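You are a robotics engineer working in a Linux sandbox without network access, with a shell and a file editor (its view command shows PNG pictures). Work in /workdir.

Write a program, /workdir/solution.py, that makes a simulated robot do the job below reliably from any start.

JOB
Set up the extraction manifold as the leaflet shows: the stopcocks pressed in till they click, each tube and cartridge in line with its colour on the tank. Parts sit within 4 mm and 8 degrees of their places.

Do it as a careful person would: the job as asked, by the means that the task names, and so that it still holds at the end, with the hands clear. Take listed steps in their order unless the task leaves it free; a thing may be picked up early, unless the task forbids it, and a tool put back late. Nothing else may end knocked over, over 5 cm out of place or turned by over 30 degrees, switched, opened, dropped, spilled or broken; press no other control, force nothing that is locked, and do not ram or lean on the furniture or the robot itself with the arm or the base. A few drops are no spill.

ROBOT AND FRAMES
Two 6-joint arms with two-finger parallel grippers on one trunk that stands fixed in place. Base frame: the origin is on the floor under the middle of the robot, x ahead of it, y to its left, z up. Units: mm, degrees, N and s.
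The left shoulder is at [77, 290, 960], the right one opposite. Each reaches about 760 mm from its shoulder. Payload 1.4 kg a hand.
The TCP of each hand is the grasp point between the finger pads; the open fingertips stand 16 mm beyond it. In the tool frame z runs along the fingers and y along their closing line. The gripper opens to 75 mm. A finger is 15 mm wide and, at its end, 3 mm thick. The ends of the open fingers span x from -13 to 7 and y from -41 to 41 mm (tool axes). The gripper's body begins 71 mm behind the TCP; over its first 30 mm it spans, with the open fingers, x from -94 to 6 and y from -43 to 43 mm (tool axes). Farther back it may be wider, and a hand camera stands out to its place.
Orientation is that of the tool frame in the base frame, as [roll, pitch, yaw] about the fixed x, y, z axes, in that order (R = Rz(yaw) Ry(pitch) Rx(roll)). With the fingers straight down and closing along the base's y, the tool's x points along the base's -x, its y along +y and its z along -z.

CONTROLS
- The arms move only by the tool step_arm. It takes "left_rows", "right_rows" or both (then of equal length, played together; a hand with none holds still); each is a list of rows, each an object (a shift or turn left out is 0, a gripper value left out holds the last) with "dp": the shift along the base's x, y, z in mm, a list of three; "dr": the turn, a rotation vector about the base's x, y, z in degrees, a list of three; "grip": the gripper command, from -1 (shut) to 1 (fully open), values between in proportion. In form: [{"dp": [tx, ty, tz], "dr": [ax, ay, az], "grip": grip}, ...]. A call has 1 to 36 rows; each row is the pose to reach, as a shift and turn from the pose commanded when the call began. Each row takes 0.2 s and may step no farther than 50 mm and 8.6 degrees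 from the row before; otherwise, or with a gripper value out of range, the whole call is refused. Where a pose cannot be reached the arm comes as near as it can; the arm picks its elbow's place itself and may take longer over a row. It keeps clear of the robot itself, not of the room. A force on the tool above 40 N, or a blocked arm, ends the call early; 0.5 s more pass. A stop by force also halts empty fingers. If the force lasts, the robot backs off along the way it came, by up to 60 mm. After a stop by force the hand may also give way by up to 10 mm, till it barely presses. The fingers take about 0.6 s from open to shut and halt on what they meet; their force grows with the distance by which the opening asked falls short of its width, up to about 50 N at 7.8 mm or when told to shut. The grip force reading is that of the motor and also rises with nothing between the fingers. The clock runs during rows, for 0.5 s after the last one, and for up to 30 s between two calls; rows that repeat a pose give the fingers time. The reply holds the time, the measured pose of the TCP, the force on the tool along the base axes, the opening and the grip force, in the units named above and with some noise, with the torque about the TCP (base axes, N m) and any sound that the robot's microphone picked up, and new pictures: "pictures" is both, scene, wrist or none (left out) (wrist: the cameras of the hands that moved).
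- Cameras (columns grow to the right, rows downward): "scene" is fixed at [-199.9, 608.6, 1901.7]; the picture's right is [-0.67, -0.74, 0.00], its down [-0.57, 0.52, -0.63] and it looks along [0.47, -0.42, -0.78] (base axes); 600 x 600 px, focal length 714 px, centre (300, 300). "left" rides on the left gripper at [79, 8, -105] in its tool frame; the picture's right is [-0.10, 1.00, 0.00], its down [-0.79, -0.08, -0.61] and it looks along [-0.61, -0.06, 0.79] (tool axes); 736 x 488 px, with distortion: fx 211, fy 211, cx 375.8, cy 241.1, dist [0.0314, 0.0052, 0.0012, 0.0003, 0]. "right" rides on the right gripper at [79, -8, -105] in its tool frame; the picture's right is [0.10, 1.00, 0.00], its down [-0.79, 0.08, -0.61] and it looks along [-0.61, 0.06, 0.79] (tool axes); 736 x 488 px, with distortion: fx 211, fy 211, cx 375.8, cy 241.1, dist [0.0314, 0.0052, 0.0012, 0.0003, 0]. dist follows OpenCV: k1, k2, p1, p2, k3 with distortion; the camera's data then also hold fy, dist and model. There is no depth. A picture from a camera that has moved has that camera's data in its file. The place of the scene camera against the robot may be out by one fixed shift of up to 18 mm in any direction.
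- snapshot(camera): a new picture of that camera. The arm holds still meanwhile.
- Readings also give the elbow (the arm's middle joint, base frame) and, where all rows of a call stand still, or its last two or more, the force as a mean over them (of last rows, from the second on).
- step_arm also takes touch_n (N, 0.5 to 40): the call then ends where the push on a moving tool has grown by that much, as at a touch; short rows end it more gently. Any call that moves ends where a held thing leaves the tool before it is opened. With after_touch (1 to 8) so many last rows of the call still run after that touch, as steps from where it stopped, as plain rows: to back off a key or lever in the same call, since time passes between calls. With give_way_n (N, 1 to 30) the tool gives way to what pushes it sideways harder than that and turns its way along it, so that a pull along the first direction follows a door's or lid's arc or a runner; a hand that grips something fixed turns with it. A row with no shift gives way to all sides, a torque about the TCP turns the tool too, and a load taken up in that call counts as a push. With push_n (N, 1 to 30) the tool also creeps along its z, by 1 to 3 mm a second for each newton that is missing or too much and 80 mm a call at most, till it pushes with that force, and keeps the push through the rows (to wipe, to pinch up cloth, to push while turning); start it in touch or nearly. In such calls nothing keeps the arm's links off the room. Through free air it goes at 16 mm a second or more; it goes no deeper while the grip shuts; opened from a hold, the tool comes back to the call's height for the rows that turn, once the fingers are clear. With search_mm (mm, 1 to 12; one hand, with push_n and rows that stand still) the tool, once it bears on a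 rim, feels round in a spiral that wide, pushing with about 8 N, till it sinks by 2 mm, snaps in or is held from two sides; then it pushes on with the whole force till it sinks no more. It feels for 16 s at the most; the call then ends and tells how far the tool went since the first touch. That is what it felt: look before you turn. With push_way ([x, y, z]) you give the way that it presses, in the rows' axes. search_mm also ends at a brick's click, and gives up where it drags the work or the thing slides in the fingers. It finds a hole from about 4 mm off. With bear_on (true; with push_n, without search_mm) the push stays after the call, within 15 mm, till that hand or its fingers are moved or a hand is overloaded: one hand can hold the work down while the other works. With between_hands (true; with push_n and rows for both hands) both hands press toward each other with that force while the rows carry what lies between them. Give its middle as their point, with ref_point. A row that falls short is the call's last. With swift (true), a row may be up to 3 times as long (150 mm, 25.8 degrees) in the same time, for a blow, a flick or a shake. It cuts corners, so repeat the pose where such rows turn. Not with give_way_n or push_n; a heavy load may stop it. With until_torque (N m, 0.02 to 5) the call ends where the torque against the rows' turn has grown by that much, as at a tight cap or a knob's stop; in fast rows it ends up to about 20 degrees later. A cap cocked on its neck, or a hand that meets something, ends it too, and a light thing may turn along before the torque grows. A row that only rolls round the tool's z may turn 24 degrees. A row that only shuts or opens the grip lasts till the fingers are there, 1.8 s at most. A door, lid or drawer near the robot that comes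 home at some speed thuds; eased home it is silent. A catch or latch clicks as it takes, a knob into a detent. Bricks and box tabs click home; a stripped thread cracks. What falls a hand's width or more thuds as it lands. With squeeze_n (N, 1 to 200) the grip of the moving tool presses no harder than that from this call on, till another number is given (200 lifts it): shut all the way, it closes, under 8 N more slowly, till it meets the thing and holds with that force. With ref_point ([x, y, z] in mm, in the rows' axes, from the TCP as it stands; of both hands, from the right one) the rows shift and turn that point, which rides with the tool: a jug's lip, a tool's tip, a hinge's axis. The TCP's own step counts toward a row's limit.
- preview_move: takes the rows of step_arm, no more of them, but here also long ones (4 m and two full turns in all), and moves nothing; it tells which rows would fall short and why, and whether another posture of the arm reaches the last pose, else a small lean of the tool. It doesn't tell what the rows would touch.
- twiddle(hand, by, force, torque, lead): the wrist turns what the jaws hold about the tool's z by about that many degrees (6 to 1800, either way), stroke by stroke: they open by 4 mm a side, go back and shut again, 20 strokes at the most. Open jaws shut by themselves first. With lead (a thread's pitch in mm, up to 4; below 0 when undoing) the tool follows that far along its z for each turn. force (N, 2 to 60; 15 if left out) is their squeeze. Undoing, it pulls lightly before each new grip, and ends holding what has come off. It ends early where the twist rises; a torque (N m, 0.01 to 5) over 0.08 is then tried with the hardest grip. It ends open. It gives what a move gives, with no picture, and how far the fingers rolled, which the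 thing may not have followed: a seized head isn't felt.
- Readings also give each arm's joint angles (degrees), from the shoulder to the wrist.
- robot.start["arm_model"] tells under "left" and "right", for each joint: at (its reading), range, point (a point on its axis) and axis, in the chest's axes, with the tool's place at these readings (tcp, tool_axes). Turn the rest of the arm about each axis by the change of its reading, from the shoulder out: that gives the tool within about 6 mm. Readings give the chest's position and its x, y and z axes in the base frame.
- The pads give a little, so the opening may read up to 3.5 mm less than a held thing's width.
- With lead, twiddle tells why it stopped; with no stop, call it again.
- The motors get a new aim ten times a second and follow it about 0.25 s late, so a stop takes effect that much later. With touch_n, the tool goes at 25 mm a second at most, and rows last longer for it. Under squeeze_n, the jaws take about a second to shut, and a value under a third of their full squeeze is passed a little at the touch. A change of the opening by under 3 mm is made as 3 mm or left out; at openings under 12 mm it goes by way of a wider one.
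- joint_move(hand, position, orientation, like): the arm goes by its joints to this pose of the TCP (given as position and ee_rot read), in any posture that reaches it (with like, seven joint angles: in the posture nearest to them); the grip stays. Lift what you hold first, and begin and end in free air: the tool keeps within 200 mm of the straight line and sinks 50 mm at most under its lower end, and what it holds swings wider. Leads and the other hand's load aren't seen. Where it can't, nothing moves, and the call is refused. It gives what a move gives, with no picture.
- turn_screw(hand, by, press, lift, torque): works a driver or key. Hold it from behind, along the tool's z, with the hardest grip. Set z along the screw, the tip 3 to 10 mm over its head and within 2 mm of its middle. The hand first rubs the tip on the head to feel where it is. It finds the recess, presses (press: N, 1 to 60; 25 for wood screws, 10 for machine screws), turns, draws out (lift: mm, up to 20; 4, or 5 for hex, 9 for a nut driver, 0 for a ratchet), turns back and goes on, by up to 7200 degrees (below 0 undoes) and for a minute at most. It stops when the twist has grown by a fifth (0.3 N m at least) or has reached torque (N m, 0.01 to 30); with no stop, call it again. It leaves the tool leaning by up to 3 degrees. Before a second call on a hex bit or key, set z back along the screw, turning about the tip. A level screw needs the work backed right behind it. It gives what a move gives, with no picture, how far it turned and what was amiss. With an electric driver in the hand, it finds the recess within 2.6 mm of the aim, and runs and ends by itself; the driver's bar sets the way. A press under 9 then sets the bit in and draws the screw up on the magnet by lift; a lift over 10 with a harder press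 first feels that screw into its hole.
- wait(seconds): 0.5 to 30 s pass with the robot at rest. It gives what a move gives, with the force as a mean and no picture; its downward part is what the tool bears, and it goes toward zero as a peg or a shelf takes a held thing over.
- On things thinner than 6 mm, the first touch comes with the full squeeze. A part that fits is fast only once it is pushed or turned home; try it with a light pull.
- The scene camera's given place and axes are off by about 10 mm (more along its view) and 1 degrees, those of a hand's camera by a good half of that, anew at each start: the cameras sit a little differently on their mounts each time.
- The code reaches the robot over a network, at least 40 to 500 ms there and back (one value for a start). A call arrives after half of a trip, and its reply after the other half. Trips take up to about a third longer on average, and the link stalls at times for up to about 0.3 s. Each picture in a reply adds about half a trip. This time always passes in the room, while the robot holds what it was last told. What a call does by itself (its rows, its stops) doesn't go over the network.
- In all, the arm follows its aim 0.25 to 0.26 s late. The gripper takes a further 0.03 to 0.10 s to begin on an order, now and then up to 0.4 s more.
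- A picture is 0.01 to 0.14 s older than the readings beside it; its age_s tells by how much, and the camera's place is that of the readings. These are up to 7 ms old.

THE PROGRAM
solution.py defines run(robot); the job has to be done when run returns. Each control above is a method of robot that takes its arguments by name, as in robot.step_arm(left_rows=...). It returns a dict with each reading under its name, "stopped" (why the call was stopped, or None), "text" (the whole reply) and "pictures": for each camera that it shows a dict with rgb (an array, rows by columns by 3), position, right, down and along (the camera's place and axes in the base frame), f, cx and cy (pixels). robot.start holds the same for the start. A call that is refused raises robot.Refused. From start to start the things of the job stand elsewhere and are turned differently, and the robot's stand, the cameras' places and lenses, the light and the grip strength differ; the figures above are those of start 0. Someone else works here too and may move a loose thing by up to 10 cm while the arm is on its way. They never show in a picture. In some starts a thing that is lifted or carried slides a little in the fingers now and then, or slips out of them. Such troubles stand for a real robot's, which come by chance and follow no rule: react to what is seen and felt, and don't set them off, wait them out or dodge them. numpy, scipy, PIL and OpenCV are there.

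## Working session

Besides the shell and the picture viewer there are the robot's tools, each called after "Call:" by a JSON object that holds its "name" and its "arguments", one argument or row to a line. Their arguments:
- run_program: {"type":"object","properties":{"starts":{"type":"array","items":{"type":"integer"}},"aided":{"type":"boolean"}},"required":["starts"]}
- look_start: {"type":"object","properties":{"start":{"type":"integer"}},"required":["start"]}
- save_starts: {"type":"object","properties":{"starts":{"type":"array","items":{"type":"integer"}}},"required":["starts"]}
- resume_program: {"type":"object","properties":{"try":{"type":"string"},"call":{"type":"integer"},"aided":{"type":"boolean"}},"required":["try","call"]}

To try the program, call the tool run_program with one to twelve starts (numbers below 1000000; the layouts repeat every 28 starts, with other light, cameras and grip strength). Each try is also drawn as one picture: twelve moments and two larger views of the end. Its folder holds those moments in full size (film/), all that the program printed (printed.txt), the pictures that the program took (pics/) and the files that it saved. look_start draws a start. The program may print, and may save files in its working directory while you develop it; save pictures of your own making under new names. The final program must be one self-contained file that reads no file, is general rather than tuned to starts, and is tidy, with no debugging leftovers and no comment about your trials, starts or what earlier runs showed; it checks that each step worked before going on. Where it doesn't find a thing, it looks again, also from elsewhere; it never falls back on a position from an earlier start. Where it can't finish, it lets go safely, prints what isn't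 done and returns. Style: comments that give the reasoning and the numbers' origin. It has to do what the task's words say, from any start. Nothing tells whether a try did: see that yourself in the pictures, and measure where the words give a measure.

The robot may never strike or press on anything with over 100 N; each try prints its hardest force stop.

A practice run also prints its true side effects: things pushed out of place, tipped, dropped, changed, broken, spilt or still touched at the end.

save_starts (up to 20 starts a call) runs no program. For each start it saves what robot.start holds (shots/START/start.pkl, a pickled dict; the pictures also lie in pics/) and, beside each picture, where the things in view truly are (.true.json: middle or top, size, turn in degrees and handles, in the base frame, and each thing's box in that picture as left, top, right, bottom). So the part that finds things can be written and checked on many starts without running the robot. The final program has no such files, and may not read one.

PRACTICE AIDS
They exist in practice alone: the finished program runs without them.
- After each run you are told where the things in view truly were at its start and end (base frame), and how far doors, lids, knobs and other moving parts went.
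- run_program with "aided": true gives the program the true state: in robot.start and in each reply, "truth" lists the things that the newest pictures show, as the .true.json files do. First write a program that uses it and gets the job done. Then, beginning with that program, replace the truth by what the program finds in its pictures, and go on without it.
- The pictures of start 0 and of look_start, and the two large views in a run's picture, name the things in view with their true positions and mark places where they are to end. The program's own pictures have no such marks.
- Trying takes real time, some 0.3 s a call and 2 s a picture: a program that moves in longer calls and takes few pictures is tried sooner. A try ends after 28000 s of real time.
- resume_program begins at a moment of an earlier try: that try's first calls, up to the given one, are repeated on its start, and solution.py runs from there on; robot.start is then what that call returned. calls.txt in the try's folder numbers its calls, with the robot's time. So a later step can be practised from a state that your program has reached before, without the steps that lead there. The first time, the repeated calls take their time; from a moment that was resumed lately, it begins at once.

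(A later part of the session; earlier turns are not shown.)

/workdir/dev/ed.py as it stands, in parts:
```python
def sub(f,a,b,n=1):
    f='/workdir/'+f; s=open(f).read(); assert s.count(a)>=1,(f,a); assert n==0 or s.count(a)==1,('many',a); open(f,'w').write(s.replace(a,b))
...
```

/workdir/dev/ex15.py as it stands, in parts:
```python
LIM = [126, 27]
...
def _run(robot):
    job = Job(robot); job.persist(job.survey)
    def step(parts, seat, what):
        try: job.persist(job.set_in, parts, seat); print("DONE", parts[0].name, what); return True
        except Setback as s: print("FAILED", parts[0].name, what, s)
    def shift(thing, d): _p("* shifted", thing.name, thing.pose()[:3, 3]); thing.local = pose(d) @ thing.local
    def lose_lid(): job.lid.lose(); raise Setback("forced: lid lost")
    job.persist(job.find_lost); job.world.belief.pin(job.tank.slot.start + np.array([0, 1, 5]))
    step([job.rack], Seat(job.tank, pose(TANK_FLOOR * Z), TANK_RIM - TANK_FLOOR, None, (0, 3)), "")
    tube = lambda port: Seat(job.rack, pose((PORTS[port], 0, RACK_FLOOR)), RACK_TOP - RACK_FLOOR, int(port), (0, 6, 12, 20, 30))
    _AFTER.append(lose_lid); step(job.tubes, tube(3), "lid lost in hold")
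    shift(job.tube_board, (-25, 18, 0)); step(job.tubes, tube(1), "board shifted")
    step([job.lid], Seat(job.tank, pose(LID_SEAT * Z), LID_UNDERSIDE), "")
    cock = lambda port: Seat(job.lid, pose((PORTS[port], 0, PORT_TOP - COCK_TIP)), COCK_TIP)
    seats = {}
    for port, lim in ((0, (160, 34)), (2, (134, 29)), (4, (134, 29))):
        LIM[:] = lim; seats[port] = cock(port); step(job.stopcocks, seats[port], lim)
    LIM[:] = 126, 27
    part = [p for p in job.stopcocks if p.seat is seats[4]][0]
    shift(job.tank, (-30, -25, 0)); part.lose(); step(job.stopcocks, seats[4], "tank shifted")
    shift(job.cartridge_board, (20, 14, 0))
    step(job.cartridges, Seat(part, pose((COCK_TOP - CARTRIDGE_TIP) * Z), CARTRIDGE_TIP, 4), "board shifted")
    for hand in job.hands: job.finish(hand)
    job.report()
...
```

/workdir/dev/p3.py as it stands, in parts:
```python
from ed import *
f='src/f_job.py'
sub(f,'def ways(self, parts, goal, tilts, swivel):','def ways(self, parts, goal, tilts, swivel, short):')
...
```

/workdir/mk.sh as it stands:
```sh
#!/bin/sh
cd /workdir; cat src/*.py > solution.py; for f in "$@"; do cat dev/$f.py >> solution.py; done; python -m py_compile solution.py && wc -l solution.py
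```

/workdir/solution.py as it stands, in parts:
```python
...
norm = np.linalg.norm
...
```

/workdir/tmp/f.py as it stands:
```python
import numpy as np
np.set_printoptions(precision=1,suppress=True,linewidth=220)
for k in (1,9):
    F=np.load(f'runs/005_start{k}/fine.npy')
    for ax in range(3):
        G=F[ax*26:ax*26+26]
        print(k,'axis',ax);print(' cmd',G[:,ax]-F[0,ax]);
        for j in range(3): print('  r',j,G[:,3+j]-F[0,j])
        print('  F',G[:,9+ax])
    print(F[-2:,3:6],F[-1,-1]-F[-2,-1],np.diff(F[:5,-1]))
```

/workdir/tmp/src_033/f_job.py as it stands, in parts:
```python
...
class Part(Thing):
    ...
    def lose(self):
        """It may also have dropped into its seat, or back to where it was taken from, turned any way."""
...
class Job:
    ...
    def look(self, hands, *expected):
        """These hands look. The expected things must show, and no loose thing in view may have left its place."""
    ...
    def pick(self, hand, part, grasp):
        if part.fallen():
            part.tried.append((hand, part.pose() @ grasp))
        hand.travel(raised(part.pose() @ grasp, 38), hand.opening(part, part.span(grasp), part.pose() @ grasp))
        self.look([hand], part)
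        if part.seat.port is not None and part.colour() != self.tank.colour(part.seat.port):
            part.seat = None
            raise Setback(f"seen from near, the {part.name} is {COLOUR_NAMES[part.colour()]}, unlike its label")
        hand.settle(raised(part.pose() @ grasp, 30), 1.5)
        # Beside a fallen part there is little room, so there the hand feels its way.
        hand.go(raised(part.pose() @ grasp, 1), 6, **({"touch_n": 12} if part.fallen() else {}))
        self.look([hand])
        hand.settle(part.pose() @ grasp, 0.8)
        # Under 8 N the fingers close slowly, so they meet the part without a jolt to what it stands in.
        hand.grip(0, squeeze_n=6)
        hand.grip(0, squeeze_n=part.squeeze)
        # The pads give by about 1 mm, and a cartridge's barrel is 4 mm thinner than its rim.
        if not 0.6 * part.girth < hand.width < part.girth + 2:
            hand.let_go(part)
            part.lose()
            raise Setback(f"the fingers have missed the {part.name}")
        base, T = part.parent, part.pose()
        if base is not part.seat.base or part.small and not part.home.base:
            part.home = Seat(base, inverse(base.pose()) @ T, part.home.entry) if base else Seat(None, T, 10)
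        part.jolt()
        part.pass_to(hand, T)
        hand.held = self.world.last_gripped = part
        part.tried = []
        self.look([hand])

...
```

```bash
cd /workdir; PYTHONPATH=dev python - <<'EOF'
from ed import *
sub('src/f_job.py','''        self.look([hand], part)
        if part.seat.port''','''        self.look([hand], *(board for board in self.boards if board is part.parent), part)
        if part.seat.port''')
sub('dev/ex15.py','''    _AFTER.append(lose_lid); step(job.tubes, tube(3), "lid lost in hold")
''','')
sub('dev/ex15.py','''    shift(job.tank, (-30, -25, 0)); part.lose(); step(job.stopcocks, seats[4], "tank shifted")
''','')
EOF
cat > dev/mk15.sh <<'EOF'
cd /workdir; ./mk.sh debug ex15; sed -i 's|/ 126, norm(offset\[3:\]) / 27,|/ LIM[0], norm(offset[3:]) / LIM[1],|; s|if not taken or self.held.clicked or share > 1|if not taken or (self.held.clicked and (LIM[0] < 130 or most < 20)) or share > 1|' solution.py
EOF
sh dev/mk15.sh; grep -n 'LIM\[' solution.py; python -m py_compile solution.py
```

```text
2021 solution.py
1177:            share = max(norm(offset[:3]) / LIM[0], norm(offset[3:]) / LIM[1], 1)
1179:            if not taken or (self.held.clicked and (LIM[0] < 130 or most < 20)) or share > 1 or norm(self.force) > 34:
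2012:        LIM[:] = lim; seats[port] = cock(port); step(job.stopcocks, seats[port], lim)
2013:    LIM[:] = 126, 27
```

Call:
{"name": "run_program", "arguments": {
  "starts": [2,11,6,19],
  "aided": true
}}

```text
start 2: the program ran to its end; ended at 921 s after 414 calls; force stops 0; side effects: none; picture: runs/034_start2/film.png
truly, at the start (base frame, mm): manifold tank middle [549.0, 67.0, 802.0], turned -92.0 degrees; manifold rack middle [551.0, -272.0, 803.0], turned -94.0 degrees; manifold lid middle [433.0, 365.0, 780.0], turned -91.0 degrees; collection tube middle [557.0, 303.0, 798.0], turned -91.0 degrees; collection tube middle [559.0, 423.0, 798.0], turned -91.0 degrees; collection tube middle [559.0, 463.0, 798.0], turned -91.0 degrees; collection tube middle [558.0, 343.0, 798.0], turned -91.0 degrees; collection tube middle [557.0, 263.0, 798.0], turned -91.0 degrees; collection tube middle [558.0, 383.0, 798.0], turned -91.0 degrees; extraction cartridge middle [443.0, -244.0, 785.0], turned -94.0 degrees; extraction cartridge middle [435.0, -364.0, 785.0], turned -94.0 degrees; extraction cartridge middle [440.0, -284.0, 785.0], turned -94.0 degrees; extraction cartridge middle [448.0, -164.0, 785.0], turned -94.0 degrees; extraction cartridge middle [446.0, -204.0, 785.0], turned -94.0 degrees; extraction cartridge middle [437.0, -324.0, 785.0], turned -94.0 degrees; stopcock middle [380.0, -159.0, 768.0], turned -94.0 degrees
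truly, at the end (base frame, mm): manifold tank middle [550.0, 67.0, 802.0], turned -92.0 degrees; manifold rack middle [564.0, 79.0, 803.0], turned -92.0 degrees; manifold lid middle [562.0, 78.0, 869.0], turned -91.0 degrees; collection tube middle [565.0, 144.0, 804.0], turned -112.0 degrees; collection tube middle [559.0, 423.0, 798.0], turned -91.0 degrees; collection tube middle [559.0, 463.0, 798.0], turned -91.0 degrees; collection tube middle [558.0, 343.0, 798.0], turned -91.0 degrees; collection tube middle [557.0, 263.0, 798.0], turned -91.0 degrees; collection tube middle [558.0, 383.0, 798.0], turned -91.0 degrees; extraction cartridge middle [443.0, -244.0, 785.0], turned -94.0 degrees; extraction cartridge middle [435.0, -364.0, 785.0], turned -94.0 degrees; extraction cartridge middle [440.0, -284.0, 785.0], turned -94.0 degrees; extraction cartridge middle [449.0, -164.0, 785.0], turned -94.0 degrees; extraction cartridge middle [446.0, -204.0, 785.0], turned -94.0 degrees; extraction cartridge middle [560.0, 13.0, 937.0], turned -63.0 degrees; stopcock middle [561.0, 172.0, 892.0], turned -93.0 degrees
80 DONE rack 
138 DONE tube board shifted
182 DONE lid 
245 DONE stopcock (160, 34)
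310 DONE stopcock (134, 29)
364 DONE stopcock (134, 29)
412 DONE cartridge board shifted
real 1475

start 11: the program ran to its end; ended at 684 s after 398 calls; force stops 0; side effects: none; picture: runs/034_start11/film.png
truly, at the start (base frame, mm): manifold tank middle [514.0, 59.0, 802.0], turned -97.0 degrees; manifold rack middle [568.0, -244.0, 803.0], turned -84.0 degrees; manifold lid middle [403.0, 368.0, 780.0], turned -92.0 degrees; collection tube middle [526.0, 303.0, 798.0], turned -92.0 degrees; collection tube middle [531.0, 423.0, 798.0], turned -92.0 degrees; collection tube middle [532.0, 463.0, 798.0], turned -92.0 degrees; collection tube middle [527.0, 343.0, 798.0], turned -92.0 degrees; collection tube middle [524.0, 263.0, 798.0], turned -92.0 degrees; collection tube middle [529.0, 383.0, 798.0], turned -92.0 degrees; extraction cartridge middle [457.0, -234.0, 785.0], turned -84.0 degrees; extraction cartridge middle [469.0, -354.0, 785.0], turned -84.0 degrees; extraction cartridge middle [461.0, -274.0, 785.0], turned -84.0 degrees; extraction cartridge middle [449.0, -155.0, 785.0], turned -84.0 degrees; extraction cartridge middle [453.0, -194.0, 785.0], turned -84.0 degrees; extraction cartridge middle [465.0, -314.0, 785.0], turned -84.0 degrees; stopcock middle [381.0, -161.0, 768.0], turned -84.0 degrees
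truly, at the end (base frame, mm): manifold tank middle [514.0, 59.0, 802.0], turned -97.0 degrees; manifold rack middle [528.0, 68.0, 803.0], turned -97.0 degrees; manifold lid middle [529.0, 68.0, 869.0], turned -97.0 degrees; collection tube middle [535.0, 132.0, 804.0], turned -107.0 degrees; collection tube middle [531.0, 423.0, 798.0], turned -92.0 degrees; collection tube middle [532.0, 463.0, 798.0], turned -92.0 degrees; collection tube middle [527.0, 343.0, 798.0], turned -92.0 degrees; collection tube middle [524.0, 263.0, 798.0], turned -92.0 degrees; collection tube middle [529.0, 383.0, 798.0], turned -92.0 degrees; extraction cartridge middle [457.0, -234.0, 785.0], turned -84.0 degrees; extraction cartridge middle [469.0, -354.0, 785.0], turned -84.0 degrees; extraction cartridge middle [461.0, -274.0, 785.0], turned -84.0 degrees; extraction cartridge middle [449.0, -155.0, 785.0], turned -84.0 degrees; extraction cartridge middle [453.0, -195.0, 785.0], turned -84.0 degrees; extraction cartridge middle [522.0, 5.0, 937.0], turned -48.0 degrees; stopcock middle [537.0, 162.0, 892.0], turned -96.0 degrees
72 DONE rack 
122 DONE tube board shifted
162 DONE lid 
229 DONE stopcock (160, 34)
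285 DONE stopcock (134, 29)
345 DONE stopcock (134, 29)
396 DONE cartridge board shifted
real 1178

start 6: the program ran to its end; ended at 760 s after 429 calls; force stops 0; side effects: none; picture: runs/034_start6/film.png
truly, at the start (base frame, mm): manifold tank middle [557.0, 50.0, 802.0], turned -94.0 degrees; manifold rack middle [574.0, -281.0, 803.0], turned -91.0 degrees; manifold lid middle [414.0, 354.0, 780.0], turned -88.0 degrees; collection tube middle [540.0, 297.0, 798.0], turned -88.0 degrees; collection tube middle [537.0, 417.0, 798.0], turned -88.0 degrees; collection tube middle [536.0, 457.0, 798.0], turned -88.0 degrees; collection tube middle [539.0, 337.0, 798.0], turned -88.0 degrees; collection tube middle [542.0, 257.0, 798.0], turned -88.0 degrees; collection tube middle [538.0, 377.0, 798.0], turned -88.0 degrees; extraction cartridge middle [465.0, -259.0, 785.0], turned -91.0 degrees; extraction cartridge middle [462.0, -379.0, 785.0], turned -91.0 degrees; extraction cartridge middle [464.0, -299.0, 785.0], turned -91.0 degrees; extraction cartridge middle [467.0, -179.0, 785.0], turned -91.0 degrees; extraction cartridge middle [466.0, -219.0, 785.0], turned -91.0 degrees; extraction cartridge middle [463.0, -339.0, 785.0], turned -91.0 degrees; stopcock middle [398.0, -177.0, 768.0], turned -91.0 degrees
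truly, at the end (base frame, mm): manifold tank middle [557.0, 50.0, 802.0], turned -94.0 degrees; manifold rack middle [571.0, 60.0, 803.0], turned -94.0 degrees; manifold lid middle [570.0, 60.0, 869.0], turned -94.0 degrees; collection tube middle [576.0, 124.0, 804.0], turned -114.0 degrees; collection tube middle [537.0, 417.0, 798.0], turned -88.0 degrees; collection tube middle [536.0, 457.0, 798.0], turned -88.0 degrees; collection tube middle [539.0, 337.0, 798.0], turned -88.0 degrees; collection tube middle [542.0, 257.0, 798.0], turned -88.0 degrees; collection tube middle [538.0, 377.0, 798.0], turned -88.0 degrees; extraction cartridge middle [465.0, -259.0, 785.0], turned -91.0 degrees; extraction cartridge middle [462.0, -379.0, 785.0], turned -91.0 degrees; extraction cartridge middle [464.0, -299.0, 785.0], turned -91.0 degrees; extraction cartridge middle [467.0, -179.0, 785.0], turned -91.0 degrees; extraction cartridge middle [466.0, -219.0, 785.0], turned -91.0 degrees; extraction cartridge middle [566.0, -4.0, 937.0], turned -55.0 degrees; stopcock middle [572.0, 154.0, 892.0], turned -93.0 degrees
71 DONE rack 
120 DONE tube board shifted
158 DONE lid 
221 DONE stopcock (160, 34)
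317 DONE stopcock (134, 29)
374 DONE stopcock (134, 29)
427 DONE cartridge board shifted
real 1267

start 19: the program ran to its end; ended at 760 s after 393 calls; force stops 0; side effects: none; picture: runs/034_start19/film.png
truly, at the start (base frame, mm): manifold tank middle [506.0, 39.0, 802.0], turned -93.0 degrees; manifold rack middle [557.0, -271.0, 803.0], turned -88.0 degrees; manifold lid middle [417.0, 356.0, 780.0], turned -85.0 degrees; collection tube middle [547.0, 308.0, 798.0], turned -85.0 degrees; collection tube middle [536.0, 428.0, 798.0], turned -85.0 degrees; collection tube middle [532.0, 467.0, 798.0], turned -85.0 degrees; collection tube middle [544.0, 348.0, 798.0], turned -85.0 degrees; collection tube middle [551.0, 268.0, 798.0], turned -85.0 degrees; collection tube middle [540.0, 388.0, 798.0], turned -85.0 degrees; extraction cartridge middle [446.0, -254.0, 785.0], turned -88.0 degrees; extraction cartridge middle [450.0, -374.0, 785.0], turned -88.0 degrees; extraction cartridge middle [448.0, -294.0, 785.0], turned -88.0 degrees; extraction cartridge middle [444.0, -174.0, 785.0], turned -88.0 degrees; extraction cartridge middle [445.0, -214.0, 785.0], turned -88.0 degrees; extraction cartridge middle [449.0, -334.0, 785.0], turned -88.0 degrees; stopcock middle [375.0, -176.0, 768.0], turned -88.0 degrees
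truly, at the end (base frame, mm): manifold tank middle [505.0, 39.0, 802.0], turned -93.0 degrees; manifold rack middle [519.0, 49.0, 803.0], turned -93.0 degrees; manifold lid middle [520.0, 51.0, 869.0], turned -93.0 degrees; collection tube middle [521.0, 112.0, 804.0], turned -113.0 degrees; collection tube middle [536.0, 428.0, 798.0], turned -85.0 degrees; collection tube middle [532.0, 467.0, 798.0], turned -85.0 degrees; collection tube middle [544.0, 348.0, 798.0], turned -85.0 degrees; collection tube middle [551.0, 268.0, 798.0], turned -85.0 degrees; collection tube middle [540.0, 388.0, 798.0], turned -85.0 degrees; extraction cartridge middle [446.0, -255.0, 785.0], turned -88.0 degrees; extraction cartridge middle [450.0, -374.0, 785.0], turned -88.0 degrees; extraction cartridge middle [447.0, -294.0, 785.0], turned -88.0 degrees; extraction cartridge middle [444.0, -175.0, 785.0], turned -88.0 degrees; extraction cartridge middle [445.0, -215.0, 785.0], turned -88.0 degrees; extraction cartridge middle [517.0, -13.0, 937.0], turned -54.0 degrees; stopcock middle [521.0, 145.0, 892.0], turned -93.0 degrees
66 DONE rack 
115 DONE tube board shifted
156 DONE lid 
220 DONE stopcock (160, 34)
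284 DONE stopcock (134, 29)
346 DONE stopcock (134, 29)
391 DONE cartridge board shifted
real 1260
```

```bash
cd /workdir/runs; for d in 034_start*; do echo == $d; grep -n 'blocked\|!!\|\* press' $d/log.txt | cut -c1-200; done; grep -B7 '^... \* press' 034_start2/log.txt | cut -c1-200 | head -60
```

```text
== 034_start11
108:72 !! DONE rack 
113:74 !! Setback: the tube board is not where it should be
175:122 !! DONE tube board shifted
228:162 !! DONE lid 
304:225 * press True 35.1 [-2.4  0.3 -1.5]
310:229 !! DONE stopcock (160, 34)
374:281 * press True 24.9 [0.5 1.5 3.9]
380:285 !! DONE stopcock (134, 29)
447:341 * press True 33.3 [1.1 0.8 1.6]
453:345 !! DONE stopcock (134, 29)
458:347 !! Setback: the cartridge board is not where it should be
522:396 !! DONE cartridge board shifted
== 034_start19
101:66 !! DONE rack 
106:68 !! Setback: the tube board is not where it should be
167:115 !! DONE tube board shifted
221:156 !! DONE lid 
293:216 * press True 35.7 [-2.   0.3 -0.8]
299:220 !! DONE stopcock (160, 34)
372:280 * press True 28.7 [-3.8 -3.5 -1.7]
378:284 !! DONE stopcock (134, 29)
449:342 * press True 33.2 [-4.1 -3.1 -0. ]
455:346 !! DONE stopcock (134, 29)
461:349 !! Setback: the cartridge board is not where it should be
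517:391 !! DONE cartridge board shifted
== 034_start2
117:80 !! DONE rack 
122:82 !! Setback: the tube board is not where it should be
194:138 !! DONE tube board shifted
252:182 !! DONE lid 
322:241 * press True 34.1 [ 2.4 -0.3  0.3]
328:245 !! DONE stopcock (160, 34)
400:306 * press True 35.6 [ 1.1 -0.1  4.1]
406:310 !! DONE stopcock (134, 29)
466:359     step r 5 [-1.9 -1.6  1.6] [-0.2  0.3 -0.1]  -> [558.1, 16.5, 907.2] F [-4.7, -3.0, 11.3] w 11.3 59.0 ('EXTRA', {'stopped': 'stopped in row 5 (right hand): the arm was blocked; the commande
468:360 * press True 26.9 [-1.1 -0.6 -2.4]
474:364 !! DONE stopcock (134, 29)
479:366 !! Setback: the cartridge board is not where it should be
540:412 !! DONE cartridge board shifted
== 034_start6
108:71 !! DONE rack 
113:73 !! Setback: the tube board is not where it should be
174:120 !! DONE tube board shifted
225:158 !! DONE lid 
296:217 * press True 33.7 [1.8 0.1 4.7]
302:221 !! DONE stopcock (160, 34)
362:269 * press False 22.5 [-4.1 -4.2 -1.1]
368:273 !! Setback: the stopcock has not clicked
418:313 * press True 36.3 [-1.  -0.2 -1.8]
424:317 !! DONE stopcock (134, 29)
488:370 * press True 28.4 [-0.7 -0.3  0.6]
494:374 !! DONE stopcock (134, 29)
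500:377 !! Setback: the cartridge board is not where it should be
565:427 !! DONE cartridge board shifted
235     step l 5 [-3.1  1.6 -2.6] [0.5 0.8 0. ]  -> [559.0, 177.1, 893.1] F [2.2, -0.2, 23.5] w 11.3 57.4 
236     step l 5 [-5.4  2.2 -3.5] [0.6 1.3 0. ]  -> [558.6, 178.1, 889.8] F [0.4, -0.5, 22.7] w 11.3 57.1 
237     step l 5 [-10.4   3.2  -4.8] [0.9 2.5 0.1]  -> [557.9, 178.8, 888.6] F [3.5, -1.4, 26.6] w 11.3 57.3 
238     step l 5 [-5.3  1.4 -3.2] [ 0.5  1.3 -0. ]  -> [557.6, 178.3, 887.6] F [-0.1, 0.0, 29.8] w 11.3 57.3 
239     step l 5 [-7.1  2.  -2.6] [0.6 1.7 0. ]  -> [557.3, 178.8, 887.1] F [3.5, -2.5, 34.1] w 11.3 57.3 
240     step l 5 [12.4 -3.4  5.8] [-1. -3. -0.]  -> [557.5, 177.7, 888.6] F [5.6, -1.3, 26.0] w 11.3 57.3 
241     step l 18 [ 75.3 -27.   50.6] [ -7.7 -19.1  -1.2]  -> [564.7, 173.3, 903.2] F [2.8, 0.4, 0.2] w 11.3 57.0 
241 * press True 34.1 [ 2.4 -0.3  0.3]
--
300     step l 5 [-8.1  3.4 -4.4] [0.9 2.  0.1]  -> [557.0, 117.8, 889.1] F [1.2, -0.7, 25.5] w 11.0 59.9 
301     step l 5 [-9.   3.6 -3.9] [0.9 2.1 0.1]  -> [556.4, 117.9, 888.4] F [4.7, -2.1, 30.0] w 11.0 60.2 
302     step l 5 [-1.8  1.2 -2.3] [ 0.4  0.4 -0. ]  -> [556.1, 117.6, 887.7] F [3.4, -0.7, 30.6] w 11.0 59.7 
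303     step l 5 [-2.9  1.8 -2.2] [0.5 0.7 0. ]  -> [555.9, 117.8, 887.3] F [5.5, -2.2, 32.6] w 11.0 60.4 
304     step l 5 [ 0.   0.6 -2. ] [ 0.2  0.  -0. ]  -> [556.2, 118.9, 886.7] F [5.0, -2.4, 35.6] w 11.0 60.2 
305     step l 5 [ 2.9 -2.5  4.2] [-0.7 -0.7  0. ]  -> [557.0, 119.3, 887.3] F [0.3, -0.6, 30.7] w 11.0 59.9 
306     step l 19 [ 88.6 -37.6  58.7] [-10.  -22.4  -1.1]  -> [563.7, 113.8, 903.9] F [1.3, 0.0, 3.9] w 11.0 59.8 
306 * press True 35.6 [ 1.1 -0.1  4.1]
--
354     step r 5 [-7.6 -4.3 -5.6] [-1.   2.   0.1]  -> [550.0, 13.4, 899.7] F [1.0, 1.4, 21.7] w 11.0 60.1 
355     step r 5 [-4.4 -2.1 -3.6] [-0.5  1.2  0.1]  -> [550.0, 12.7, 897.3] F [3.7, 0.8, 22.5] w 11.0 60.7 
356     step r 5 [-6.3 -3.1 -4.5] [-0.7  1.6  0.1]  -> [548.7, 13.3, 894.1] F [2.4, 1.3, 23.5] w 11.0 60.0 
357     step r 5 [-9.8 -6.  -5.9] [-1.4  2.4  0.1]  -> [548.7, 12.2, 892.2] F [7.4, 4.0, 24.9] w 11.0 60.2 ('EXTRA', {'heard': 'snap'})
358     step r 5 [-5.  -1.7 -4.1] [-0.3  1.3  0.1]  -> [548.1, 12.7, 891.0] F [2.3, 1.1, 26.9] w 11.3 60.3 
359     step r 5 [-1.9 -1.6  1.6] [-0.2  0.3 -0.1]  -> [558.1, 16.5, 907.2] F [-4.7, -3.0, 11.3] w 11.3 59.0 ('EXTRA', {'stopped': 'stopped in row 5 (right hand): the arm was blocked; the commanded po
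360     step r 6 [ 9.3  1.9 21.5] [ 0.7 -3.1 -0.5]  -> [557.4, 14.4, 911.4] F [-1.3, -1.2, -2.4] w 11.3 59.4 
360 * press True 26.9 [-1.1 -0.6 -2.4]
```

```bash
cd /workdir; ./mk.sh; awk 'length>120{print FILENAME": "FNR}' solution.py; grep -n -i 'debug\|pickle\|open(\|truth\|start [0-9]\|trial' solution.py; cp -r src tmp/src_035; cp solution.py tmp/solution_035.py; du -sh runs; df -h . | tail -1
```

```text
1893 solution.py
893:            trials = draws + self.random.normal(size=(12,) + draws.shape) * np.minimum(
895:            scores = score(trials.reshape(-1, 6)).reshape(12, -1)
896:            draws = trials[scores.argmax(0), np.arange(len(draws))]
1041:            trials = moved(poses[:count], size * steps)
1042:            scores = self.score((trials @ pose(-self.mark)).reshape(-1, 4, 4), int(4000 / count ** 0.5))
1044:            poses = trials[scores.argmax(0), np.arange(count)][np.argsort(-scores.max(0))]
24G	runs
/dev/vda        252G   25G   57G  31% /
```

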